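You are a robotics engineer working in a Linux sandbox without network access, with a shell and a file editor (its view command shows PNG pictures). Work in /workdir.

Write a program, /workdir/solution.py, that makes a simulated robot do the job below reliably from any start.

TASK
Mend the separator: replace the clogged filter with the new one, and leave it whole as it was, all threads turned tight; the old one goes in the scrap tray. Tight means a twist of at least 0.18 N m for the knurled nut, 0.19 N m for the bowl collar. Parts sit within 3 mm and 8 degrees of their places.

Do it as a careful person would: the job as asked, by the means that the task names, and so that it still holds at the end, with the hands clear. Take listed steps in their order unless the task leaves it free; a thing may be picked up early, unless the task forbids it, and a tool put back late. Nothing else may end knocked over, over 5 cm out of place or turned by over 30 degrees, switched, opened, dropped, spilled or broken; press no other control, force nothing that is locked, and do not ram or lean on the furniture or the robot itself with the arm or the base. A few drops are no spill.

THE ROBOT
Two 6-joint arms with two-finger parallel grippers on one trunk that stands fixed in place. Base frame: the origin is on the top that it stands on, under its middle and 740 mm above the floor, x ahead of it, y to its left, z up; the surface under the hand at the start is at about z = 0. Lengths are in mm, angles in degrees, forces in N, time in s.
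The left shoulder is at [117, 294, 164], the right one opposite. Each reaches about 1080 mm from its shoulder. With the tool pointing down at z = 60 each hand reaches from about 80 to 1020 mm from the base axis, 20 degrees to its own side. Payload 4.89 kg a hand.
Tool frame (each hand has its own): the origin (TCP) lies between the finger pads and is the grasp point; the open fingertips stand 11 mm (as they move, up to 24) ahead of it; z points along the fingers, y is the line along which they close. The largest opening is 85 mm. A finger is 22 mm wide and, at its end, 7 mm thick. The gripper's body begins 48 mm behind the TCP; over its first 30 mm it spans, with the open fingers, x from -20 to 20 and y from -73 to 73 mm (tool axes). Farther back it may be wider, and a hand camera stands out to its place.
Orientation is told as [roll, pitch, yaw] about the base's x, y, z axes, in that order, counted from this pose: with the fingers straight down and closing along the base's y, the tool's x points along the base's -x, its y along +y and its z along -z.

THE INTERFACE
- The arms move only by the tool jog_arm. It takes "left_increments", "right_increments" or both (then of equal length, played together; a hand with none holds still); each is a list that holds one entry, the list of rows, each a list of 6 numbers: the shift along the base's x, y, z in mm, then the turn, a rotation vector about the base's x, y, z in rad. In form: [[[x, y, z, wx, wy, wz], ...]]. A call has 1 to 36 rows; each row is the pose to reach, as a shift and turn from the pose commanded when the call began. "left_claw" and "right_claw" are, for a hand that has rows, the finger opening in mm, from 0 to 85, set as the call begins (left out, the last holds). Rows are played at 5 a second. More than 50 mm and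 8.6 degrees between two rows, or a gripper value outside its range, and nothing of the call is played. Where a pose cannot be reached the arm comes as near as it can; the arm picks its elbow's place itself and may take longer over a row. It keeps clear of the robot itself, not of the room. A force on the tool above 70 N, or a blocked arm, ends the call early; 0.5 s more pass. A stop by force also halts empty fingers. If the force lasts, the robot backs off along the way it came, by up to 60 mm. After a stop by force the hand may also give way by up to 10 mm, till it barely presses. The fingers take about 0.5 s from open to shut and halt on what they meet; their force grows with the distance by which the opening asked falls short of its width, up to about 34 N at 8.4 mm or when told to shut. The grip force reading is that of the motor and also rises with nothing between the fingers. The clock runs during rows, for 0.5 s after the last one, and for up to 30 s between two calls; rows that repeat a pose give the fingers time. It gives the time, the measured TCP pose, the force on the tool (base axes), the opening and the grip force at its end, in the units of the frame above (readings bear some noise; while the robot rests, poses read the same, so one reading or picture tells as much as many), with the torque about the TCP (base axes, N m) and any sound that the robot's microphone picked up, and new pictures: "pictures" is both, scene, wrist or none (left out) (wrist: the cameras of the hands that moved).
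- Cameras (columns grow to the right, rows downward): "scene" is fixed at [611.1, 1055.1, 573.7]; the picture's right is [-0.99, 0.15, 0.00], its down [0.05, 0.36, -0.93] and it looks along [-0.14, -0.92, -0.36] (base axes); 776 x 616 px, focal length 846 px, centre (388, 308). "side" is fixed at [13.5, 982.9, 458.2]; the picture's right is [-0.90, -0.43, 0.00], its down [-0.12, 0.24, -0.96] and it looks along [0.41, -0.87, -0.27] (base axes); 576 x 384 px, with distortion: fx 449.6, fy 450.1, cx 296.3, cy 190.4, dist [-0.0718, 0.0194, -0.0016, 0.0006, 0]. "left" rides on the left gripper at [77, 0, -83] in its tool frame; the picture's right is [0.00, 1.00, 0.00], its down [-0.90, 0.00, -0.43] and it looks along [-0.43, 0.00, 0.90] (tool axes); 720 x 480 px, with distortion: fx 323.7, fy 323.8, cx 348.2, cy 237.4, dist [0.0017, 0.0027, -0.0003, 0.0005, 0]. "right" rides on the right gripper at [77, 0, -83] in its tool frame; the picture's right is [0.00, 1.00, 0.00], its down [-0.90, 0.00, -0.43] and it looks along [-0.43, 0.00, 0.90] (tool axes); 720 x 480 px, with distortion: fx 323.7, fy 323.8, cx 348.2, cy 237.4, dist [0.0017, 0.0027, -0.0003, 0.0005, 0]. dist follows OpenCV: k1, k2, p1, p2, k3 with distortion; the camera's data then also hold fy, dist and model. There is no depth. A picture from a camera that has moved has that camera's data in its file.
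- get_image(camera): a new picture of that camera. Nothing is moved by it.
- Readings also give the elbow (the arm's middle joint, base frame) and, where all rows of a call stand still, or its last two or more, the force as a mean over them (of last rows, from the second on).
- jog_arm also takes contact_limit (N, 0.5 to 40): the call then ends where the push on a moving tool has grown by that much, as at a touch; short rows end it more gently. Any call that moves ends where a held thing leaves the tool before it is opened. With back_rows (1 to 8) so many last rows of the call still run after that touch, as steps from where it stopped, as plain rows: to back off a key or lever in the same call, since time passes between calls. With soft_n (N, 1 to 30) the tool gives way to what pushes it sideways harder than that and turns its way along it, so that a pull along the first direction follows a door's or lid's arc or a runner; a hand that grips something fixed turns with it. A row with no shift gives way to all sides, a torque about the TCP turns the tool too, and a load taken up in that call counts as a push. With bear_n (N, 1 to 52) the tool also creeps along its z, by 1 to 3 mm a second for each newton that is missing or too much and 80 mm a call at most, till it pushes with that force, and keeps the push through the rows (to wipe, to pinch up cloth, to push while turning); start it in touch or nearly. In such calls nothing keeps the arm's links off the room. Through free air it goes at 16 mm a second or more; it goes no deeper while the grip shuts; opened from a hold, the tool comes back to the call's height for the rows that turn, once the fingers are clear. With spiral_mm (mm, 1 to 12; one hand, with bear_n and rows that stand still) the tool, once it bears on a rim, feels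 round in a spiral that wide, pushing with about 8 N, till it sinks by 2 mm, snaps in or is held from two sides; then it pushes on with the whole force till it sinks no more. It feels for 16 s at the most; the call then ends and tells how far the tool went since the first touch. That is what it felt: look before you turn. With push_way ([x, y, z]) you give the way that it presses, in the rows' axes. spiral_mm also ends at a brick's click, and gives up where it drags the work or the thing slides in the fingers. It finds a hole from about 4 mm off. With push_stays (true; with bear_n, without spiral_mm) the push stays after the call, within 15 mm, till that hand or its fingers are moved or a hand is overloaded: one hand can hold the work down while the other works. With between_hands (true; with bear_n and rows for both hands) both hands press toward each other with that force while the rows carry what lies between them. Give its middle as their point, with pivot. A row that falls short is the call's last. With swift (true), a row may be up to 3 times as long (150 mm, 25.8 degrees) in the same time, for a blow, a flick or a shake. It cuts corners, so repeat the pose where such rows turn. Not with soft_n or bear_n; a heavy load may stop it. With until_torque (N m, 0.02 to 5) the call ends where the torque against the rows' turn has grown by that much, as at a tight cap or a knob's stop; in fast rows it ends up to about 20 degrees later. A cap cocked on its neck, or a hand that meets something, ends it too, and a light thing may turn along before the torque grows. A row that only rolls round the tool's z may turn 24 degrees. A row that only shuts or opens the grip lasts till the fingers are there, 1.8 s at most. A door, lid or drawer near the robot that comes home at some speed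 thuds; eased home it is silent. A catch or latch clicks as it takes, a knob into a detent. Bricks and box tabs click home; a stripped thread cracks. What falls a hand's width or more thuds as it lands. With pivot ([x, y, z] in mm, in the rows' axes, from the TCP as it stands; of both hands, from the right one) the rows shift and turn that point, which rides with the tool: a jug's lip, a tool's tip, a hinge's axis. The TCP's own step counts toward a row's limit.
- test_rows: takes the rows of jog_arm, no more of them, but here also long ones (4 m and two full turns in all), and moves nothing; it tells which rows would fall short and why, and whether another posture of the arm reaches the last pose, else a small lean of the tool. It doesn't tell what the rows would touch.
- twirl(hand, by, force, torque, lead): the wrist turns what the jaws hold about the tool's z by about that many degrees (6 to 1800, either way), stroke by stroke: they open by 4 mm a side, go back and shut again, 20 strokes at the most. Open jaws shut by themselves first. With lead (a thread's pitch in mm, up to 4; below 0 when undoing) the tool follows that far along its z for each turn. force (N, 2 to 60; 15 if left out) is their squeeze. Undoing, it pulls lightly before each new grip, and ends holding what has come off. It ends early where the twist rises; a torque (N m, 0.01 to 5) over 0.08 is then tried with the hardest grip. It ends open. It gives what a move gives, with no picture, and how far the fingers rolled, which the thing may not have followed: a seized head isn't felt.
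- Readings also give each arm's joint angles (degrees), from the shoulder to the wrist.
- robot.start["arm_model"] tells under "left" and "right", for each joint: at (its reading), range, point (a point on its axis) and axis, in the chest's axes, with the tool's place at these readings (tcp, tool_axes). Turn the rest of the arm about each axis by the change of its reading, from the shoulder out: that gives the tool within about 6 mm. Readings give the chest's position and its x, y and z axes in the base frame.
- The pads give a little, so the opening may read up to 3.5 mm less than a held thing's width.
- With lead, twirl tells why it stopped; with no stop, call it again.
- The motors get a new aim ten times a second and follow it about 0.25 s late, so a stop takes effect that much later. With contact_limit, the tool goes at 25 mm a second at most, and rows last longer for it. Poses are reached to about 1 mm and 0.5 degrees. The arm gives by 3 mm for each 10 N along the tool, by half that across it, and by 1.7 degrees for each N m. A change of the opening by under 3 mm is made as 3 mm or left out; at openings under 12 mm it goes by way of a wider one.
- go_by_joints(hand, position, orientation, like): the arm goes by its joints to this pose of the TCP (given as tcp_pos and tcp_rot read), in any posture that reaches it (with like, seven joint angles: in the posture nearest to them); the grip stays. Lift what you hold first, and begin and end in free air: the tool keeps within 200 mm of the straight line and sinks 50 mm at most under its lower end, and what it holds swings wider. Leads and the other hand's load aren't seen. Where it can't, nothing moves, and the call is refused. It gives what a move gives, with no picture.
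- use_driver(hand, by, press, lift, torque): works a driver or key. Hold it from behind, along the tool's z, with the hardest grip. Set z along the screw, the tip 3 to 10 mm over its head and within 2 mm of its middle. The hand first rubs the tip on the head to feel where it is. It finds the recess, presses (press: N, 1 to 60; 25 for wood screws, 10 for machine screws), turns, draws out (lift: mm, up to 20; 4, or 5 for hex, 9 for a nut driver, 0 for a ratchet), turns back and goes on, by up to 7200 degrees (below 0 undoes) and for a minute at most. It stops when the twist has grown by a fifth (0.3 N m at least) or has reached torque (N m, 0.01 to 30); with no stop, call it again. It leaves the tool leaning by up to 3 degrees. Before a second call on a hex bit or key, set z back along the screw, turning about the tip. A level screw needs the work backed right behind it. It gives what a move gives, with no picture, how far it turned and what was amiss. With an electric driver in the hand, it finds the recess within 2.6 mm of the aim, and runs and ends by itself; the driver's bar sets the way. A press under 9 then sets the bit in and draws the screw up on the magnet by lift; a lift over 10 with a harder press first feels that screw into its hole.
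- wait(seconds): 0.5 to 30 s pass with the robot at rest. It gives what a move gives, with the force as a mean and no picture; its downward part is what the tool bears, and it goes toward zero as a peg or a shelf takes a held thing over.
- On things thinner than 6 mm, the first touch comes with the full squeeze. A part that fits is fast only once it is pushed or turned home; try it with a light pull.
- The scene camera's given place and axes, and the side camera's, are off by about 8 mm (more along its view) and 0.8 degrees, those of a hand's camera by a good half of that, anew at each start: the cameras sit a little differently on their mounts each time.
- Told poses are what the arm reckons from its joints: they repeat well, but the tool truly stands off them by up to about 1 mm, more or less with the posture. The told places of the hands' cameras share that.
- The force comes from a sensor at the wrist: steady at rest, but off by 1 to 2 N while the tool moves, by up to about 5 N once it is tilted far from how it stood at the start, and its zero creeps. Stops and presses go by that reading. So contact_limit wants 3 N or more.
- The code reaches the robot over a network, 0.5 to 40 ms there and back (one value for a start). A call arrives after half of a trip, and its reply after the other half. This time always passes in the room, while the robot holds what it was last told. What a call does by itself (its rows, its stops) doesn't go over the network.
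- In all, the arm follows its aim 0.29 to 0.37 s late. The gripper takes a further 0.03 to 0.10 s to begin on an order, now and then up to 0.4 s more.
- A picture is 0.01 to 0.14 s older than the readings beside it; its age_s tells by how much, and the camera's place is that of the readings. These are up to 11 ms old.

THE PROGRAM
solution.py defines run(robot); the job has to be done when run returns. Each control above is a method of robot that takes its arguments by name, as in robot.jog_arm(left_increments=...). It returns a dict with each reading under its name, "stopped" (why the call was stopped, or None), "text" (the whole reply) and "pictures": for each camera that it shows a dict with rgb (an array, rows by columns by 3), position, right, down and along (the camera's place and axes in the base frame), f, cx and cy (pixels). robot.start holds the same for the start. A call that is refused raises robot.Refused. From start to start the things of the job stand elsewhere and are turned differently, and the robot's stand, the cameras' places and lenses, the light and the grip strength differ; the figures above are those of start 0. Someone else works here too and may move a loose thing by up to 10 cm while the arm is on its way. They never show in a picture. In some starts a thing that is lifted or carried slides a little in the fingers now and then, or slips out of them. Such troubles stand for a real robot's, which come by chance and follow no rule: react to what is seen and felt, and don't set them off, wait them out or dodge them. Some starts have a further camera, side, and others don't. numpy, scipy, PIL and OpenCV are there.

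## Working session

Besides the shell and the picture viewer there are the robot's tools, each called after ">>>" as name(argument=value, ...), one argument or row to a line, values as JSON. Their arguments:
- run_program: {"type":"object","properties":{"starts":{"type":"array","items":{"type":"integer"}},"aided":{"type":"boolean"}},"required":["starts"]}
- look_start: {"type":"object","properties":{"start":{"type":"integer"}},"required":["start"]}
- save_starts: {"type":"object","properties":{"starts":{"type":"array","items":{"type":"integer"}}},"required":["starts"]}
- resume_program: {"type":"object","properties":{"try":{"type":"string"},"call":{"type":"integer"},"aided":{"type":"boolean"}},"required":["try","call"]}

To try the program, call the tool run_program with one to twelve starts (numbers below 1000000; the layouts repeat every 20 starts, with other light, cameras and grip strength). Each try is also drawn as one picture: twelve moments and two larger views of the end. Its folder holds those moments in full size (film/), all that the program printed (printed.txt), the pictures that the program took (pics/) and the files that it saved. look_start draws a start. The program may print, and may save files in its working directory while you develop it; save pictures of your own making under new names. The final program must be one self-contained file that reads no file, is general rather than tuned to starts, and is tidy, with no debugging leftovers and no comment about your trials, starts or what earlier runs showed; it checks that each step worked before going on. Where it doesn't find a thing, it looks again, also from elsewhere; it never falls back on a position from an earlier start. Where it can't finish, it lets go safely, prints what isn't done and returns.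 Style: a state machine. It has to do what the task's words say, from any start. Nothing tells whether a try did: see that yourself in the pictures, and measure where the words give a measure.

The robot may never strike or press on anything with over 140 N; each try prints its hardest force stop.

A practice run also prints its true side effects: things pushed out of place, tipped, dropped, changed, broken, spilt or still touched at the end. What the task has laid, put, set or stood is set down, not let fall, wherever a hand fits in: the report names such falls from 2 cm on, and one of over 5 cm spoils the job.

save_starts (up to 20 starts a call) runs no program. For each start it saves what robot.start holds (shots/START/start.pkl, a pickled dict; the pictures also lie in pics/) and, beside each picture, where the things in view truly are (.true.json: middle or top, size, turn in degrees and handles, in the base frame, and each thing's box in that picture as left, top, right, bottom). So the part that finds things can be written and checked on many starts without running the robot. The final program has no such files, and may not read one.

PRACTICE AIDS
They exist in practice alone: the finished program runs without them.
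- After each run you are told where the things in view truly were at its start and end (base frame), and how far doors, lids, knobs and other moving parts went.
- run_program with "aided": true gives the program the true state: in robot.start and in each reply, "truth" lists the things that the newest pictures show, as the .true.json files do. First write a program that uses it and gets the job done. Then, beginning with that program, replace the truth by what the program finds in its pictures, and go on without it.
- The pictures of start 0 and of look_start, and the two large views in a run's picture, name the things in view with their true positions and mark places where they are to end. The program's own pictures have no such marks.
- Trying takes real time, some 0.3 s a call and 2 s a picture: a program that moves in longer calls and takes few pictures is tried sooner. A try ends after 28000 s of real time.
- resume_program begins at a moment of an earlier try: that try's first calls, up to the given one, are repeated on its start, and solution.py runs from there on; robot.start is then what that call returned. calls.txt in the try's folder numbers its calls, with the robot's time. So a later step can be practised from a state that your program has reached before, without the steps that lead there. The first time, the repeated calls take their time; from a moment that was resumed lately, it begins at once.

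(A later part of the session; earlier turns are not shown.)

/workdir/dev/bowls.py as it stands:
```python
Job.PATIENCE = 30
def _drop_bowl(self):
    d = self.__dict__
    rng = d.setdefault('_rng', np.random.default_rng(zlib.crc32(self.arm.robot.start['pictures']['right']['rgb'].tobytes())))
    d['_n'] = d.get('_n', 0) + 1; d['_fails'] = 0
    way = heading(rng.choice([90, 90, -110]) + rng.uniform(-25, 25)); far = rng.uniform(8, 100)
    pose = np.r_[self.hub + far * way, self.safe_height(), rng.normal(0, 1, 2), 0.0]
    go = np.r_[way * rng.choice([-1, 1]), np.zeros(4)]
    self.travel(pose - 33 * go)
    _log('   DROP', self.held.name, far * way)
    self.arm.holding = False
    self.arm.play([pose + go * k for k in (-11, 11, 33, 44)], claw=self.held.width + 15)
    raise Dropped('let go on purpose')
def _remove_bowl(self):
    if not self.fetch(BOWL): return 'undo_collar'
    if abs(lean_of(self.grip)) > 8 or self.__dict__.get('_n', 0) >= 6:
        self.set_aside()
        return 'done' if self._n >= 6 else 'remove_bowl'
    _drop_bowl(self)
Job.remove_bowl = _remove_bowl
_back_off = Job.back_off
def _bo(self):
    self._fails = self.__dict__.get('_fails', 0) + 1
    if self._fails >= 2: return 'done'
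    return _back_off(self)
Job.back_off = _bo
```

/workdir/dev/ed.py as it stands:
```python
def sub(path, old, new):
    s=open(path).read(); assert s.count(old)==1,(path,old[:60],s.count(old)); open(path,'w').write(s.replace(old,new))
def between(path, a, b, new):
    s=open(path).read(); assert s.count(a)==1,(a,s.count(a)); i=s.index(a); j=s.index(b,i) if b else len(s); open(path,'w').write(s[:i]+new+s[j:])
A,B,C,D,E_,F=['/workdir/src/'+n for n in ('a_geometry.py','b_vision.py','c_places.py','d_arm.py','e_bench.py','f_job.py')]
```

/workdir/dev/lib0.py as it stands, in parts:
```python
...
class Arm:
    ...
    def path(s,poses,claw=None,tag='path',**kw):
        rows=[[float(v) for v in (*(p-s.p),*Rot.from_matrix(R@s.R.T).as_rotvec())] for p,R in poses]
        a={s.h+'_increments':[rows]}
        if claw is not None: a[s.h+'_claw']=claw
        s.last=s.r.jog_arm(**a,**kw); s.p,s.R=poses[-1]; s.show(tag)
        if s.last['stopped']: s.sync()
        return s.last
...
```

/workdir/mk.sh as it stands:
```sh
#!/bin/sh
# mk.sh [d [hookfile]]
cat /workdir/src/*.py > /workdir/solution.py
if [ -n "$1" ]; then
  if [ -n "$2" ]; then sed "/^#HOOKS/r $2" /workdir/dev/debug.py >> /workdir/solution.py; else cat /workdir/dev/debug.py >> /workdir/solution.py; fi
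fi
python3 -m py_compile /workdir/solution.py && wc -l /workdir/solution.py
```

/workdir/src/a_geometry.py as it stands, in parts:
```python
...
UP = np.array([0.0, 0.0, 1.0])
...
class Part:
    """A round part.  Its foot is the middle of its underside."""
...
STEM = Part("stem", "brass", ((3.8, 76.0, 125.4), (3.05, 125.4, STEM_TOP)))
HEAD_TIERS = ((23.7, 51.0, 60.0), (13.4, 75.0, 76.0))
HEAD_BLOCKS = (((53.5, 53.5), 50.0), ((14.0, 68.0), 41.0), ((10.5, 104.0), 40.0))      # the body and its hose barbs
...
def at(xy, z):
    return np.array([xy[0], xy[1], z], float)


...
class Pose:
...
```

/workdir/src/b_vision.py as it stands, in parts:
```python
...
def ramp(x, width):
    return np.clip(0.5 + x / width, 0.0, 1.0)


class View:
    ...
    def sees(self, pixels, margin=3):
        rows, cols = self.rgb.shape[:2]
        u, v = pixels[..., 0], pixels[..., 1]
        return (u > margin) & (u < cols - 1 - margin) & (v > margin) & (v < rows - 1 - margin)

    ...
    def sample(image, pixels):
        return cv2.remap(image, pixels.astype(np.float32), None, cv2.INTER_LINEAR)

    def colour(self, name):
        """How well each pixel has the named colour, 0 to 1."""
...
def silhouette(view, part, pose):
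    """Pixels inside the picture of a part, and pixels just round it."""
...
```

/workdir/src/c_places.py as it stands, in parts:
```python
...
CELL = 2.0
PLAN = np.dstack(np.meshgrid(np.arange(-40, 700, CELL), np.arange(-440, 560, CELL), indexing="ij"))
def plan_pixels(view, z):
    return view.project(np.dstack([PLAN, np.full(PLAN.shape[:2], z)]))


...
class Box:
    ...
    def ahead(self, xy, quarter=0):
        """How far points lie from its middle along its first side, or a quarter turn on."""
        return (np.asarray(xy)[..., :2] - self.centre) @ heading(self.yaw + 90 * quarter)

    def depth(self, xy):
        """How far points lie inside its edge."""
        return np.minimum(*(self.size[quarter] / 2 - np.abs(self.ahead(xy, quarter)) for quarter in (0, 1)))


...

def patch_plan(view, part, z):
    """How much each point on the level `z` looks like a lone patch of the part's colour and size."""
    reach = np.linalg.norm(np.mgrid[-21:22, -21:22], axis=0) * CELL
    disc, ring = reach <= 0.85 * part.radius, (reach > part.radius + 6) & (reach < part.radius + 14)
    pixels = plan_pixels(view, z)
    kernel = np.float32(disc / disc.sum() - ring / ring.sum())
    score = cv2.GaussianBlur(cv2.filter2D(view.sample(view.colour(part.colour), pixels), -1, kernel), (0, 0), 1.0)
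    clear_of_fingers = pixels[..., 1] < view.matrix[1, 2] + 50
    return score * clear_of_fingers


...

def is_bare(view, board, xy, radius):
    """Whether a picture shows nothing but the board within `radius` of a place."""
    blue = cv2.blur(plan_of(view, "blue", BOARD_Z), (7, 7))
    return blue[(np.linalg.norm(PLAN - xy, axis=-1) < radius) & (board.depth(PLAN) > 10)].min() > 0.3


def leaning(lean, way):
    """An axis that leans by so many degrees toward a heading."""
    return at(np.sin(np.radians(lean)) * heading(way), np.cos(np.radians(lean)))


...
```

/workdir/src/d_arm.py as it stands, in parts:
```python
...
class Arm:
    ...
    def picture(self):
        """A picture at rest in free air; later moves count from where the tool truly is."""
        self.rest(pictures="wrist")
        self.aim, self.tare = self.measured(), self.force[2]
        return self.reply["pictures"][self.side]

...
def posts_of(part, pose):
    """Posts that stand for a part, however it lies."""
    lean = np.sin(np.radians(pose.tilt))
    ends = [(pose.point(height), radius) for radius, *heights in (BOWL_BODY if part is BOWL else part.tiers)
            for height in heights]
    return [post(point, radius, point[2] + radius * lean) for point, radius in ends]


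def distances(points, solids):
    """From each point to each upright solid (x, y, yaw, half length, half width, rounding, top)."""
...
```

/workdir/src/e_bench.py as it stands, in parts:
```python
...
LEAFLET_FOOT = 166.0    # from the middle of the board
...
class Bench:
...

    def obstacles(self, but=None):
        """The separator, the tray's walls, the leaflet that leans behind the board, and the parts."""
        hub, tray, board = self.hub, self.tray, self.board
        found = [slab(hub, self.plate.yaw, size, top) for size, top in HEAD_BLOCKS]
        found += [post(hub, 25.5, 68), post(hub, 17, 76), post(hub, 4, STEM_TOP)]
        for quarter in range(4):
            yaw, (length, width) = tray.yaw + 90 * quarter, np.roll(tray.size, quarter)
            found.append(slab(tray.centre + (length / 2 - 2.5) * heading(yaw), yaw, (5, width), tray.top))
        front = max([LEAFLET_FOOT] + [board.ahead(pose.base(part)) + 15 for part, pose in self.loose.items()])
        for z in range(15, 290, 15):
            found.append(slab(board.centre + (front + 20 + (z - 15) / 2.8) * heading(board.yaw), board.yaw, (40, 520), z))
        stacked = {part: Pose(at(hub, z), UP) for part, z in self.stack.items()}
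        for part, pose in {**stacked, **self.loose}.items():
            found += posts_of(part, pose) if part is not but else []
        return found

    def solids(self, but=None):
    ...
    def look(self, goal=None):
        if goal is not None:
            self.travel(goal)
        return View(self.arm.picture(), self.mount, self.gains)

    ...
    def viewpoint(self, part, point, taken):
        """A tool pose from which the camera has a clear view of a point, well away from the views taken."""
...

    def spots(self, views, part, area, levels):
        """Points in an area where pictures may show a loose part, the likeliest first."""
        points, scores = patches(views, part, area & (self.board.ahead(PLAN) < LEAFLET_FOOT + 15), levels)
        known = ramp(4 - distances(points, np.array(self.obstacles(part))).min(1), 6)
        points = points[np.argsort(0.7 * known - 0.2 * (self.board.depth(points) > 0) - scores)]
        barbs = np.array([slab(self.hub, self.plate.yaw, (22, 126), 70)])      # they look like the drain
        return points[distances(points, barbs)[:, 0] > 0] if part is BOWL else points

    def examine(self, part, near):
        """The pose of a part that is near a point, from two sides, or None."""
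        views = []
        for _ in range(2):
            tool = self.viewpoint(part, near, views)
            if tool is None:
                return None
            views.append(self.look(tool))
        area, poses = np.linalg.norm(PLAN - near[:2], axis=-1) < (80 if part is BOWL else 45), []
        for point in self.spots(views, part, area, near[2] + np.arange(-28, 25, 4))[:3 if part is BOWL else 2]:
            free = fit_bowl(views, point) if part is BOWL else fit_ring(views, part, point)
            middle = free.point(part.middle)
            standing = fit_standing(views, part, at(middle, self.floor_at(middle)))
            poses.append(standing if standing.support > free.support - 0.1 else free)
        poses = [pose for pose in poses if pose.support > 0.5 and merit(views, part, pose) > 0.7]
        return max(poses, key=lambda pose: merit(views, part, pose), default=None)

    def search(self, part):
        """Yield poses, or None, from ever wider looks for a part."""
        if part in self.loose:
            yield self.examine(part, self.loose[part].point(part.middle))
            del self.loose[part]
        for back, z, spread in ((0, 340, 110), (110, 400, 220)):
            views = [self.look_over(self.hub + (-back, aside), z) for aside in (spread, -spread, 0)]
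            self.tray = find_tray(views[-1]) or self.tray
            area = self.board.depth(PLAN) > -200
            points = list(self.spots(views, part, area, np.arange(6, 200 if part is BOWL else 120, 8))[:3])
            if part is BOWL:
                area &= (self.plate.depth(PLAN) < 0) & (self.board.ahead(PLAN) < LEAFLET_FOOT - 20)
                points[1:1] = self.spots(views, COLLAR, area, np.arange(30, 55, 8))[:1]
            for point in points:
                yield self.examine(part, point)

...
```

```bash
cd /workdir; python3 - <<'E'
import sys; sys.path.insert(0,'dev')
from ed import *
between(C,'def patch_plan','def is_bare','''def patch_plans(view, part, levels, known):
    """How much each point on each level looks like a lone patch of the part's colour and size.
    The (part, pose) pairs in `known` are blanked out of the picture."""
    shown = view.colour(part.colour).copy()
    for other, pose in known:
        pixels = np.vstack(silhouette(view, other, pose))
        shown[tuple(pixels[view.sees(pixels)].T[::-1])] = 0
    reach = np.linalg.norm(np.mgrid[-21:22, -21:22], axis=0) * CELL
    disc, ring = reach <= 0.85 * part.radius, (reach > part.radius + 6) & (reach < part.radius + 14)
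    kernel = np.float32(disc / disc.sum() - ring / ring.sum())
    for z in levels:
        pixels = plan_pixels(view, z)
        clear_of_fingers = pixels[..., 1] < view.matrix[1, 2] + 50
        yield cv2.GaussianBlur(cv2.filter2D(view.sample(shown, pixels), -1, kernel), (0, 0), 1.0) * clear_of_fingers


def patches(views, part, allowed, levels, known):
    """Points in space where two pictures agree on such a patch, and their scores."""
    plans = np.sort([list(patch_plans(view, part, levels, known)) for view in views], axis=0)
    agreed = np.sqrt(plans[-2:].clip(0).prod(0))
    score = agreed.max(0) * allowed
    peaks = (score > 0.15) & (score == cv2.dilate(score, np.ones((13, 13), np.uint8)))
    return np.c_[PLAN[peaks], levels[agreed.argmax(0)[peaks]]], score[peaks]


''')
sub(A,'''HEAD_TIERS =''','''BARBS = Part("hose barbs", "brass", ((6.5, -52.0, -26.0), (6.5, 26.0, 52.0)), 35.0)
HEAD_TIERS =''')
between(E_,'    def spots(','    def examine','''    def spots(self, views, part, area, levels):
        """Points in an area where pictures may show a loose part, the likeliest first."""
        barbs = Pose(at(self.hub, BARBS.seat), leaning(90, self.plate.yaw + 90))
        known = [(BARBS, barbs), (STEM, Pose(at(self.hub, 0.0), UP)), *self.parts(part)]
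        points, scores = patches(views, part, area & (self.board.ahead(PLAN) < LEAFLET_FOOT + 15), levels, known)
        blocked = ramp(4 - distances(points, np.array(self.obstacles(part))).min(1), 6)
        return points[np.argsort(0.7 * blocked - 0.2 * (self.board.depth(points) > 0) - scores)]

''')
sub(E_,'''        stacked = {part: Pose(at(hub, z), UP) for part, z in self.stack.items()}
        for part, pose in {**stacked, **self.loose}.items():
            found += posts_of(part, pose) if part is not but else []
        return found
''','''        return found + [solid for part, pose in self.parts(but) for solid in posts_of(part, pose)]
''')
sub(E_,'''    def obstacles(self''','''    def parts(self, but=None):
        """The parts whose places are known, with their poses."""
        stacked = {part: Pose(at(self.hub, z), UP) for part, z in self.stack.items()}
        return [(part, pose) for part, pose in {**stacked, **self.loose}.items() if part is not but]

    def obstacles(self''')
sub(E_,'np.arange(-28, 25, 4)','np.arange(-36, 25, 4)')
E
cd dev; time python3 t27.py
```

```text
0 288.0, 288.0, 32.0 100 [[222.0, 430.0, 38.0], [380.0, 184.0, 118.0], [410.0, 170.0, 62.0]]
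1 391.0, 200.0, 54.0 0 [[392.0, 202.0, 86.0], [432.0, 208.0, 118.0], [452.0, 26.0, 150.0]]
1 300.0, 275.0, 31.0 97 [[304.0, 310.0, 38.0], [436.0, 240.0, 110.0], [414.0, 162.0, 150.0]]
2 206.0, 26.0, 30.0 100 [[220.0, -144.0, 142.0], [440.0, 46.0, 166.0], [426.0, 210.0, 126.0]]
2 333.0, 69.0, 147.0 35 [[330.0, 48.0, 174.0], [452.0, 38.0, 150.0], [218.0, -154.0, 126.0]]
3 438.0, 267.0, 54.0 0 [[438.0, 266.0, 94.0], [264.0, 322.0, 150.0], [268.0, 300.0, 182.0]]
3 396.0, 55.0, 41.0 133 [[262.0, 326.0, 142.0], [270.0, 296.0, 190.0], [260.0, 172.0, 134.0]]
12 342.0, 105.0, 36.0 112 [[438.0, 50.0, 198.0], [470.0, 98.0, 142.0], [444.0, 78.0, 190.0]]
14 431.0, 156.0, 42.0 134 [[446.0, 138.0, 14.0], [258.0, 230.0, 86.0], [258.0, 200.0, 86.0]]
16 283.0, -48.0, 32.0 98 [[266.0, -84.0, 30.0], [476.0, -22.0, 46.0], [208.0, -50.0, 118.0]]
18 209.0, -23.0, 35.0 92 [[202.0, -62.0, 30.0], [342.0, 46.0, 190.0], [338.0, 98.0, 198.0]]
0:23 t100 err [ 2.  7. -2.] t105 s0.62 | 0:25 t100 None | 0:32 t100 None | 1:27 t0 err [-0. -0. -0.] t0 s0.82 | 1:37 t97 err [ 1.  2. -2.] t101 s0.68 | 1:39 t97 err [ 0. -1.  1.] t98 s0.64 | 2:23 t100 err [-1.  0. -1.] t102 s0.66 | 2:29 t97 err [-0.  1.  1.] t96 s0.66 | 2:35 t0 err [ 0. -1. -0.] t0 s0.63 | 2:54 t35 None | 2:58 t35 None | 2:60 t35 None | 3:23 t0 err [ 2.  0. -0.] t0 s0.79 | 3:31 t133 None | 3:33 t133 None | 3:40 t133 None | 12:23 t112 None | 12:34 t112 None | 12:45 t112 None | 14:34 t134 None | 14:56 t134 None | 18:23 t92 err [-0. -0.  3.] t94 s0.79 | 18:26 t92 err [-3.  0.  1.] t94 s0.57 | 18:29 t92 None | 18:48 t93 err [-6.  1.  0.] t95 s0.52 | 18:55 t93 None | 18:59 t93 err [-5.  0.  1.] t95 s0.56 | 18:62 t93 err [-3.  1.  0.] t92 s0.56 | 18:65 t95 err [-2.  1.  0.] t94 s0.51 | 18:72 t95 err [-2.  1.  0.] t95 s0.72
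real	2m28.248s
user	4m26.521s
sys	0m1.704s
```

```bash
cd /workdir; python3 - <<'E'
import sys; sys.path.insert(0,'dev')
from ed import *
between(E_,'    def examine(','        area, poses =','''    def make_out(self, part, views, near):
        """The pose of a part that two pictures show near a point, or None."""
''')
sub(E_,'''    def search(self''','''    def examine(self, part, near):
        """The pose of a part that is near a point, seen from two sides and if need be a third, or None."""
        views = []
        while len(views) < 3 and (tool := self.viewpoint(part, near, views)) is not None:
            view = self.look(tool)
            for other in views:
                if pose := self.make_out(part, [other, view], near):
                    return pose
            views.append(view)
        return None

    def search(self''')
E
python3 --version; ./mk.sh d dev/bowls.py
```

```text
Python 3.13.15
1722 /workdir/solution.py
```

>>> run_program(
  starts=[0,1,2,16,7,8],
  aided=true,
)

```text
start 0: the program ran to its end; ended at 766 s after 380 calls; force stops 0; side effects: none; picture: runs/025_start0/film.png
truly, at the start (base frame, mm): vane ring middle [290.0, 145.0, 72.0], turned -90.0 degrees; new filter middle [166.0, 42.0, 22.0], turned 57.0 degrees; baffle disc middle [290.0, 145.0, 108.0], turned -86.0 degrees; separator bowl middle [290.0, 145.0, 108.0], turned -90.0 degrees; knurled nut middle [290.0, 145.0, 119.0], turned -90.0 degrees; bowl collar middle [290.0, 145.0, 62.0], turned -90.0 degrees; clogged filter middle [290.0, 145.0, 90.0], turned -90.0 degrees; trap scrap top [251.0, -43.0, 12.0], turned 168.0 degrees; separator leaflet middle [551.0, 160.0, 133.0], turned -89.0 degrees; separator head middle [290.0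, 145.0, 68.0], turned -90.0 degrees; scrap tray middle [251.0, -43.0, 19.0], turned 168.0 degrees; work board middle [290.0, 145.0, 4.0], turned -90.0 degrees
truly, at the end (base frame, mm): vane ring middle [290.0, 145.0, 72.0], turned -90.0 degrees; new filter middle [166.0, 42.0, 22.0], turned 58.0 degrees; baffle disc middle [290.0, 145.0, 108.0], turned -86.0 degrees; separator bowl middle [266.0, 244.0, 49.0], turned 134.0 degrees; knurled nut middle [290.0, 145.0, 119.0], turned -90.0 degrees; bowl collar middle [274.0, 244.0, 26.0], turned -16.0 degrees; clogged filter middle [290.0, 145.0, 90.0], turned -90.0 degrees; trap scrap top [251.0, -43.0, 12.0], turned 168.0 degrees; separator head middle [290.0, 145.0, 68.0], turned -90.0 degrees; work board middle [290.0, 145.0, 4.0], turned -90.0 degrees; separator leaflet middle [551.0, 160.0, 133.0], turned -89.0 degrees
In remove_bowl: let go on purpose
In remove_bowl: the bowl is not to be found
In remove_bowl: the bowl is not to be found

start 1: the program ran to its end; ended at 344 s after 169 calls; force stops 0; side effects: none; picture: runs/025_start1/film.png
truly, at the start (base frame, mm): vane ring middle [340.0, 95.0, 72.0], turned -90.0 degrees; new filter middle [240.0, -83.0, 22.0], turned 150.0 degrees; baffle disc middle [340.0, 95.0, 108.0], turned -86.0 degrees; separator bowl middle [340.0, 95.0, 108.0], turned -90.0 degrees; knurled nut middle [340.0, 95.0, 119.0], turned -90.0 degrees; bowl collar middle [340.0, 95.0, 62.0], turned -90.0 degrees; clogged filter middle [340.0, 95.0, 90.0], turned -90.0 degrees; trap scrap top [400.0, -125.0, 12.0], turned -90.0 degrees; separator leaflet middle [603.0, 78.0, 133.0], turned -91.0 degrees; scrap tray middle [400.0, -125.0, 19.0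], turned -90.0 degrees; separator head middle [340.0, 95.0, 68.0], turned -90.0 degrees; work board middle [340.0, 95.0, 4.0], turned -90.0 degrees
truly, at the end (base frame, mm): vane ring middle [337.0, 93.0, 72.0], turned -90.0 degrees; new filter middle [240.0, -83.0, 22.0], turned 150.0 degrees; baffle disc middle [337.0, 93.0, 108.0], turned -86.0 degrees; separator bowl middle [365.0, 200.0, 34.0], turned 12.0 degrees; knurled nut middle [337.0, 93.0, 119.0], turned -90.0 degrees; bowl collar middle [364.0, 195.0, 37.0], turned -61.0 degrees; clogged filter middle [337.0, 93.0, 90.0], turned -90.0 degrees; trap scrap top [400.0, -125.0, 12.0], turned -90.0 degrees; separator head middle [337.0, 93.0, 68.0], turned -90.0 degrees; work board middle [340.0, 95.0, 4.0], turned -90.0 degrees; separator leaflet middle [603.0, 78.0, 133.0], turned -91.0 degrees; scrap tray middle [400.0, -125.0, 19.0], turned -90.0 degrees
In remove_bowl: let go on purpose
In remove_bowl: the hand has no room at the bowl
In remove_bowl: the hand has no room at the bowl

start 2: the program ran to its end; ended at 458 s after 218 calls; force stops 0; side effects: none; picture: runs/025_start2/film.png
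truly, at the start (base frame, mm): vane ring middle [340.0, 95.0, 72.0], turned -90.0 degrees; new filter middle [281.0, -63.0, 22.0], turned 60.0 degrees; baffle disc middle [340.0, 95.0, 108.0], turned -86.0 degrees; separator bowl middle [340.0, 95.0, 108.0], turned -90.0 degrees; knurled nut middle [340.0, 95.0, 119.0], turned -90.0 degrees; bowl collar middle [340.0, 95.0, 62.0], turned -90.0 degrees; clogged filter middle [340.0, 95.0, 90.0], turned -90.0 degrees; trap scrap top [400.0, -125.0, 12.0], turned -90.0 degrees; separator leaflet middle [600.0, 95.0, 133.0], turned -90.0 degrees; scrap tray middle [400.0, -125.0, 19.0], turned -90.0 degrees; separator head middle [340.0, 95.0, 68.0], turned -90.0 degrees
truly, at the end (base frame, mm): vane ring middle [339.0, 95.0, 72.0], turned -90.0 degrees; new filter middle [281.0, -63.0, 22.0], turned 60.0 degrees; baffle disc middle [339.0, 95.0, 108.0], turned -86.0 degrees; separator bowl middle [312.0, -10.0, 34.0], turned 112.0 degrees; knurled nut middle [339.0, 95.0, 119.0], turned -90.0 degrees; bowl collar middle [313.0, -8.0, 37.0], turned -32.0 degrees; clogged filter middle [339.0, 95.0, 90.0], turned -90.0 degrees; trap scrap top [400.0, -125.0, 12.0], turned -90.0 degrees; scrap tray middle [400.0, -125.0, 19.0], turned -90.0 degrees; separator head middle [339.0, 95.0, 68.0], turned -90.0 degrees; work board middle [340.0, 95.0, 4.0], turned -90.0 degrees; separator leaflet middle [600.0, 95.0, 133.0], turned -90.0 degrees
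In remove_bowl: let go on purpose
In remove_bowl: the hand has no room at the bowl
In remove_bowl: the hand has no room at the bowl

start 16: the program ran to its end; ended at 883 s after 421 calls; force stops 0; side effects: none; picture: runs/025_start16/film.png
truly, at the start (base frame, mm): vane ring middle [340.0, 95.0, 72.0], turned -90.0 degrees; new filter middle [234.0, 53.0, 22.0], turned -96.0 degrees; baffle disc middle [340.0, 95.0, 108.0], turned -86.0 degrees; separator bowl middle [340.0, 95.0, 108.0], turned -90.0 degrees; knurled nut middle [340.0, 95.0, 119.0], turned -90.0 degrees; bowl collar middle [340.0, 95.0, 62.0], turned -90.0 degrees; clogged filter middle [340.0, 95.0, 90.0], turned -90.0 degrees; trap scrap top [400.0, -125.0, 12.0], turned -90.0 degrees; scrap tray middle [400.0, -125.0, 19.0], turned -90.0 degrees; separator leaflet middle [600.0, 82.0, 133.0], turned -88.0 degrees; separator head middle [340.0, 95.0, 68.0], turned -90.0 degrees; work board middle [340.0, 95.0, 4.0], turned -90.0 degrees
truly, at the end (base frame, mm): vane ring middle [339.0, 95.0, 72.0], turned -90.0 degrees; new filter middle [234.0, 53.0, 22.0], turned -95.0 degrees; baffle disc middle [339.0, 95.0, 108.0], turned -86.0 degrees; separator bowl middle [372.0, 186.0, 43.0], turned 141.0 degrees; knurled nut middle [339.0, 95.0, 119.0], turned -90.0 degrees; bowl collar middle [372.0, 187.0, 44.0], turned 40.0 degrees; clogged filter middle [339.0, 95.0, 90.0], turned -90.0 degrees; trap scrap top [400.0, -125.0, 12.0], turned -90.0 degrees; scrap tray middle [400.0, -125.0, 19.0], turned -90.0 degrees; separator head middle [339.0, 95.0, 68.0], turned -90.0 degrees; work board middle [340.0, 95.0, 4.0], turned -90.0 degrees; separator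 leaflet middle [600.0, 82.0, 133.0], turned -88.0 degrees
In remove_bowl: let go on purpose
In remove_bowl: let go on purpose
In remove_bowl: the bowl is not to be found
In remove_bowl: the bowl is not to be found

start 7: the program ran to its end; ended at 990 s after 408 calls; force stops 0; side effects: none; picture: runs/025_start7/film.png
truly, at the start (base frame, mm): vane ring middle [290.0, 45.0, 72.0], turned -90.0 degrees; new filter middle [192.0, 33.0, 22.0], turned 151.0 degrees; baffle disc middle [290.0, 45.0, 108.0], turned -86.0 degrees; separator bowl middle [290.0, 45.0, 108.0], turned -90.0 degrees; knurled nut middle [290.0, 45.0, 119.0], turned -90.0 degrees; bowl collar middle [290.0, 45.0, 62.0], turned -90.0 degrees; clogged filter middle [290.0, 45.0, 90.0], turned -90.0 degrees; trap scrap top [350.0, -175.0, 12.0], turned -90.0 degrees; separator leaflet middle [556.0, 58.0, 133.0], turned -91.0 degrees; scrap tray middle [350.0, -175.0, 19.0], turned -90.0 degrees; separator head middle [290.0, 45.0, 68.0], turned -90.0 degrees; work board middle [290.0, 45.0, 4.0], turned -90.0 degrees
truly, at the end (base frame, mm): vane ring middle [284.0, 38.0, 72.0], turned -90.0 degrees; new filter middle [192.0, 33.0, 22.0], turned 151.0 degrees; baffle disc middle [284.0, 38.0, 108.0], turned -85.0 degrees; separator bowl middle [286.0, 200.0, 54.0], turned -3.0 degrees; knurled nut middle [284.0, 38.0, 119.0], turned -90.0 degrees; bowl collar middle [287.0, 201.0, 18.0], turned 117.0 degrees; clogged filter middle [284.0, 38.0, 90.0], turned -90.0 degrees; trap scrap top [350.0, -175.0, 12.0], turned -90.0 degrees; separator head middle [284.0, 38.0, 68.0], turned -90.0 degrees; work board middle [290.0, 45.0, 4.0], turned -90.0 degrees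; separator leaflet middle [556.0, 58.0, 133.0], turned -91.0 degrees; scrap tray middle [350.0, -175.0, 19.0], turned -90.0 degrees
In remove_bowl: let go on purpose
In remove_bowl: let go on purpose
In remove_bowl: let go on purpose
In remove_bowl: let go on purpose
In remove_bowl: let go on purpose
In remove_bowl: let go on purpose
In remove_bowl: the bowl is not to be found

start 8: the program ran to its end; ended at 634 s after 288 calls; force stops 0; side effects: none; picture: runs/025_start8/film.png
truly, at the start (base frame, mm): vane ring middle [390.0, 95.0, 72.0], turned -90.0 degrees; new filter middle [252.0, -84.0, 22.0], turned 27.0 degrees; baffle disc middle [390.0, 95.0, 108.0], turned -86.0 degrees; separator bowl middle [390.0, 95.0, 108.0], turned -90.0 degrees; knurled nut middle [390.0, 95.0, 119.0], turned -90.0 degrees; bowl collar middle [390.0, 95.0, 62.0], turned -90.0 degrees; clogged filter middle [390.0, 95.0, 90.0], turned -90.0 degrees; trap scrap top [393.0, -76.0, 12.0], turned -164.0 degrees; separator leaflet middle [648.0, 107.0, 133.0], turned -90.0 degrees; scrap tray middle [393.0, -76.0, 19.0], turned -164.0 degrees; separator head middle [390.0, 95.0, 68.0], turned -90.0 degrees; work board middle [390.0, 95.0, 4.0], turned -90.0 degrees
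truly, at the end (base frame, mm): vane ring middle [388.0, 93.0, 72.0], turned -90.0 degrees; new filter middle [252.0, -88.0, 22.0], turned 33.0 degrees; baffle disc middle [388.0, 93.0, 108.0], turned -86.0 degrees; separator bowl middle [287.0, -53.0, 34.0], turned -124.0 degrees; knurled nut middle [388.0, 93.0, 119.0], turned -90.0 degrees; bowl collar middle [285.0, -53.0, 36.0], turned -102.0 degrees; clogged filter middle [388.0, 93.0, 90.0], turned -90.0 degrees; trap scrap top [393.0, -77.0, 12.0], turned -163.0 degrees; scrap tray middle [393.0, -77.0, 19.0], turned -163.0 degrees; separator head middle [388.0, 93.0, 68.0], turned -90.0 degrees; work board middle [390.0, 95.0, 4.0], turned -90.0 degrees; separator leaflet middle [648.0, 107.0, 133.0], turned -90.0 degrees
In remove_bowl: let go on purpose
In remove_bowl: let go on purpose
In remove_bowl: the hand has no room at the bowl
In remove_bowl: the bowl cannot be picked up
```

```bash
cd /workdir; cat > dev/bl.sh <<'E'
for f in /workdir/runs/$1_start*/log.txt; do echo "--- $f"; sed -n '/DROP/,$p' $f | grep -E "DROP|examine.*P\(|close_in|lower|TROUBLE|T separator bowl|T bowl collar" | awk '!/T (separator bowl|bowl collar)/ || (p<2){print} /T (separator bowl|bowl collar)/{p++} /DROP/{p=0}' | sed 's/ yaw.*//; s/  */ /g; s/(bowl P.*G(/G(/; s/\(w[0-9.]*\) P.*/\1/; s/\.0\b//g; s/examine (bowl [^)]*) ->//' | cut -c1-110 | head -$2; done
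E
sh dev/bl.sh 025 26
```

```text
--- /workdir/runs/025_start0/log.txt
93/14 DROP bowl [-5.3 55.8]
99/15 T separator bowl ([266, 244, 49], 151)
99/15 T bowl collar ([274, 244, 26], 162)
237/46 TROUBLE the bowl is not to be found
380/74 TROUBLE the bowl is not to be found
--- /workdir/runs/025_start1/log.txt
91/13 DROP bowl [ 7. 71.8]
97/14 T separator bowl ([370, 200, 34], 105)
97/14 T bowl collar ([370, 196, 37], 118)
123/23  P([368.3 157.7 48.8] t108.3 ax[ 2.4 54.4] s0.76) 
133/24 close_in G([365.4 216.4 41.8 30. -18.3 -92.5] c27)) -> False w57.1 None
139/26  P([365. 157.4 48.8] t107.5 ax[ 3.3 54.6] s0.77) 
142/26 TROUBLE the hand has no room at the bowl
150/28  P([365. 157.7 49.4] t108 ax[ 3.2 54.4] s0.71) 
160/29 close_in G([362.1 217.1 42.7 30. -18. -93.4] c27)) -> False w57.8 None
166/31  P([360.6 157.2 49.3] t107.8 ax[ 4.2 54.4] s0.71) 
169/31 TROUBLE the hand has no room at the bowl
--- /workdir/runs/025_start16/log.txt
93/14 DROP bowl [13.2 76.2]
99/15 T separator bowl ([306, 235, 33], 101)
99/15 T bowl collar ([288, 226, 36], 90)
116/21  P([265.9 213.8 41.5] t102.2 ax[49.4 26.4] s0.70) 
123/22 close_in G([318.5 242.2 42.7 -0. -12.2 208.1] c24)) -> True w40.3
148/26 lower ([376. 256. 8.] 0.00) -> True 
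154/28  P([416. 255. 40.8] t100.6 ax[-56.3 0.3] s0.73) 
159/29 close_in G([348.3 255.6 39.9 0. -44.6 -0.3] c14)) -> True w40.3
180/32 lower ([296. 256. 8.] -45.00) -> True 
186/34  P([295.8 256.3 8. ] t0 ax[0. 0.] s0.73) 
191/35 close_in G([296.7 255.8 64. 0. -0. 0. ] c0)) -> True w41.9
193/35 DROP bowl [21. 51.7]
199/36 T separator bowl ([372, 186, 43], 137)
199/36 T bowl collar ([372, 187, 44], 151)
313/67 TROUBLE the bowl is not to be found
421/96 TROUBLE the bowl is not to be found
--- /workdir/runs/025_start2/log.txt
91/13 DROP bowl [ -5.1 -15.9]
97/14 T separator bowl ([318, -14, 34], 105)
97/14 T bowl collar ([319, -10, 37], 117)
114/20  P([334.6 25.4 50.8] t109.2 ax[-22.2 -49.4] s0.59) 
121/21 close_in G([310. -29.1 44.6 -0. -19.2 65.8] c23)) -> False w56.8 None
127/23  P([330.2 28.7 52.7] t111 ax[-20.8 -49.3] s0.61) 
134/24 close_in G([312.9 -27. 42.9 30. -21. 67.2] c27)) -> False w56.8 None
140/26  P([326.7 30.3 52.9] t110.8 ax[-18.8 -50.2] s0.58) 
147/27 close_in G([299.4 -22.9 43.3 -30. -20.8 69.4] c27)) -> False w56.8 None
153/29  P([328.5 29.7 52.3] t110.3 ax[-19.6 -50. ] s0.61) 
153/29 TROUBLE the hand has no room at the bowl
161/31  P([328.3 29.7 52.5] t110.2 ax[-19.5 -50.1] s0.59) 
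168/32 close_in G([306.2 -25.8 45.2 0. -20.2 68.8] c23)) -> False w57.6 None
174/34  P([327.7 29.6 52. ] t111.1 ax[-19.2 -49.9] s0.56) 
181/35 close_in G([311.7 -26.1 42.1 30. -21.1 69. ] c27)) -> False w57.6 None
205/43  P([325.8 30.1 53.2] t111.8 ax[-18.3 -50. ] s0.59) 
212/44 close_in G([300. -22.5 42.5 -30. -21.8 69.9] c27)) -> False w57.6 None
218/46  P([326.8 29.9 52.6] t111.1 ax[-19. -50.] s0.57) 
218/46 TROUBLE the hand has no room at the bowl
--- /workdir/runs/025_start7/log.txt
91/13 DROP bowl [-15.1 57.3]
97/14 T separator bowl ([245, 200, 32], 98)
97/14 T bowl collar ([252, 175, 37], 110)
114/20  P([257.6 156.5 42. ] t102.4 ax[-14.6 54. ] s0.66) 
122/21 close_in G([241.5 214.1 43. 0. -12.4 -74.9] c23)) -> True w40.8
134/24 lower ([288. 208. 8.] 0.00) -> True 
140/26  P([326.5 207.9 42. ] t101.4 ax[-56.2 0.3] s0.63) 
145/27 close_in G([259.5 208.2 40.2 0. -45.4 -0.3] c14)) -> True w40.4
166/30 lower ([248. 208. 8.] -45.00) -> True 
172/32  P([249.6 207.4 8. ] t0 ax[0. 0.] s0.70) 
177/33 close_in G([250. 207. 64. 0. -0. 0.] c0)) -> True w42
179/33 DROP bowl [-4. 20.9]
185/34 T separator bowl ([288, 43, 108], 0)
185/34 T bowl collar ([288, 43, 68], 0)
192/36 close_in G([288.3 42.3 118.5 0. 0. 0. ] c0)) -> True w40.8
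195/36 DROP bowl [-51.2 -85.6]
201/37 T separator bowl ([219, -70, 54], 0)
201/37 T bowl collar ([219, -70, 18], 0)
218/43  P([219.2 -71. 8. ] t0 ax[0. 0.] s0.71) 
223/44 close_in G([219.5 -70.5 64. 0. -0. 0. ] c0)) -> True w41.6
225/44 DROP bowl [ 7.9 68.3]
231/45 T separator bowl ([298, 145, 54], 0)
231/45 T bowl collar ([299, 146, 18], 0)
248/51  P([299.1 144.6 8. ] t0 ax[0. 0.] s0.74) 
253/52 close_in G([299.7 145. 64. 0. -0. 0. ] c0)) -> True w40.8
255/52 DROP bowl [2.5 8.8]
--- /workdir/runs/025_start8/log.txt
93/14 DROP bowl [-0.3 25.7]
106/17 close_in G([389.6 95.6 118.5 0. 0. 0. ] c0)) -> True w42
109/17 DROP bowl [ -2.4 -72.1]
115/18 T separator bowl ([311, -21, 34], 86)
115/18 T bowl collar ([309, -20, 36], 90)
132/24  P([266.6 -10.1 35.1] t88.7 ax[ 55.7 -13.2] s0.67) 
139/25 close_in G([335.6 -24.3 45.3 -22.1 46.5 -30.1] c13)) -> False w57.6 None
145/27  P([262. -12.4 34.3] t87.1 ax[ 55.6 -13.4] s0.63) 
152/28 close_in G([330.2 -28.9 46.8 0. 47.1 -13.6] c10)) -> False w58 None
158/30  P([260.3 -14.1 35.4] t87.9 ax[ 55.5 -14.1] s0.64) 
165/31 close_in G([327.5 -31.1 48.5 0. -37.9 165.7] c13)) -> False w58 None
174/34  P([253.4 -42. 39.9] t92.4 ax[57.2 2.8] s0.54) 
182/35 close_in G([324.3 -40.6 45.6 23.7 50. 20.8] c13)) -> False w58 None
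188/37  P([249.9 -42.3 35.6] t88.6 ax[57.3 0.4] s0.65) 
195/38 close_in G([318.6 -44.8 47.6 -18.9 -37. 192.4] c16)) -> False w58 None
202/40  P([249.4 -44.4 37.2] t90.6 ax[57.3 -0.3] s0.74) 
207/40 TROUBLE the hand has no room at the bowl
215/42  P([249.4 -44.5 37.2] t90.6 ax[57.3 0.1] s0.63) 
222/43 close_in G([320.2 -45.1 45.5 0. 50.6 0.1] c10)) -> False w57.2 None
228/45  P([248.1 -45.2 35.8] t88.9 ax[57.3 -0.5] s0.67) 
235/46 close_in G([318.2 -48.8 45.8 22.1 46.6 16.2] c13)) -> False w57.2 None
241/48  P([247.2 -47.7 35.9] t89.6 ax[57.3 -1.1] s0.65) 
248/49 close_in G([317.3 -47.8 45.2 -22.4 47.3 -18.1] c13)) -> False w57.6 None
254/51  P([241.4 -49.5 33.2] t85.8 ax[57. -3.7] s0.69) 
261/52 close_in G([307.9 -53.8 48.9 -0. -35.8 176.3] c13)) -> False w57.2 None
267/54  P([241.3 -49.8 33. ] t85.1 ax[57. -3.8] s0.74) 
```

```bash
cd /workdir; sed -n '/^255\/52/,$p' runs/025_start7/log.txt | grep -vE "T (vane|baffle|knurled|clogged)" | sed 's/ yaw.*//; s/  */ /g; s/\.0\b//g' | cut -c1-130 | head -48; grep "T separator head" runs/025_start7/log.txt | cut -c1-70
```

```text
255/52 DROP bowl [2.5 8.8]
256/52 == find_dropped 509.6
261/53 T separator bowl ([286, 41, 108], 0)
261/53 T bowl collar ([286, 40, 68], 0)
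263/54 on_stem (bowl) -> P([286.3 40.3 61.9] t0 ax[0. 0.] s0.80) 
263/54 == remove_bowl 524.4
265/55 centre_on_hub () -> view [286.3 40.5]
268/55 close_in (bowl P([286.3 40.5 62.5] t0 ax[0. 0.] s0.00) G([286.3 40.5 118.5 0. 0. 0. ] c0)) -> True w40.8 P([ 0.3 0. 55.7] t
270/55 take_off (bowl) -> True n1 0.2
271/55 DROP bowl [ -3. -43.6]
272/55 == find_dropped 541
277/56 T separator bowl ([308, 16, 144], 46)
277/56 T bowl collar ([285, 37, 112], 44)
277/56 T separator head ([284, 38, 68], 0)
279/57 on_stem (bowl) -> None 
279/57 == remove_bowl 555.7
297/63 examine (bowl [328. -2. 166.]) -> None 
306/66 examine (bowl [230. 78. 54.]) -> None 
316/69 examine (bowl [160. 48. 142.]) -> None 
325/72 examine (bowl [164. 30. 174.]) -> None 
343/78 examine (bowl [ 290. -236. 46.]) -> None 
353/81 examine (bowl [230. 76. 54.]) -> None 
362/84 examine (bowl [248. 288. 102.]) -> None 
371/87 examine (bowl [270. 298. 78.]) -> None 
371/87 TROUBLE the bowl is not to be found
371/87 == back_off 896.8
373/87 == remove_bowl 921
391/93 examine (bowl [328. -2. 166.]) -> P([285.6 36.4 110.5] t44.1 ax[ 29. -27.3] s0.63) 
396/94 close_in (bowl P([285.3 36.5 110.5] t44.1 ax[ 29. -27.3] s0.83) G([313.7 9.8 150.7 0. 44.1 -43.3] c0)) -> True w42 P([ 0.1 
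401/95 T separator bowl ([284, 41, 195], 1)
401/95 T bowl collar ([286, 40, 149], 1)
403/96 T separator bowl ([285, 200, 79], 1)
403/96 T bowl collar ([287, 200, 33], 1)
403/96 check_grip (view) -> P([-0.4 -0. 56.2] t178.3 ax[1.7 0. ] s0.83) [ 0.1 0. 56.5]
405/96 ! 984.9 touch [287.9, 199.7, 65.1] [-0.7, -0.8, 0.1] 42
408/97 T separator bowl ([286, 200, 54], 0)
408/97 T bowl collar ([287, 201, 18], 0)
408/97 lower ([288. 200. 8.] 0.00) -> True 
3/1    T separator head ([290.0, 45.0, 68.0], 0) yaw -90.0 tcp [280.1,
97/14    T separator head ([288.0, 43.0, 68.0], 0) yaw -90.0 tcp [289.
201/37    T separator head ([286.0, 40.0, 68.0], 0) yaw -90.0 tcp [288
277/56    T separator head ([284.0, 38.0, 68.0], 0) yaw -90.0 tcp [286
```

```bash
cd /workdir && ls && cat mk.sh && wc -l src/*.py && ls dev
```

```text
__pycache__
data
dev
layouts.txt
m_left.png
m_right.png
m_scene.png
mk.sh
pics
runs
shots
solution.py
src
src_016
src_019
start0
v.png
v2.png
#!/bin/sh
# mk.sh [d [hookfile]]
cat /workdir/src/*.py > /workdir/solution.py
if [ -n "$1" ]; then
  if [ -n "$2" ]; then sed "/^#HOOKS/r $2" /workdir/dev/debug.py >> /workdir/solution.py; else cat /workdir/dev/debug.py >> /workdir/solution.py; fi
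fi
python3 -m py_compile /workdir/solution.py && wc -l /workdir/solution.py
  139 src/a_geometry.py
  308 src/b_vision.py
  152 src/c_places.py
  282 src/d_arm.py
  439 src/e_bench.py
  301 src/f_job.py
 1621 total
bl.sh
bowldata.py
bowls.py
col.py
debug.py
dr.py
drops.py
ed.py
hubdata.py
kin.py
lib0.py
mkdata.py
mont.py
park.py
pv.py
resume.py
t1.py
t10.py
t11.py
t12.py
t13.py
t14.py
t15.py
t16.py
t17.py
t2.py
t20.py
t21.py
t22.py
t23.py
t24.py
t25.py
t26.py
t27.py
t3.py
t4.py
t5.py
t6.py
t7.py
t8.py
t9.py
t_cal.py
t_dims.py
t_dims2.py
t_dims3.py
t_sur.py
vis.py
```

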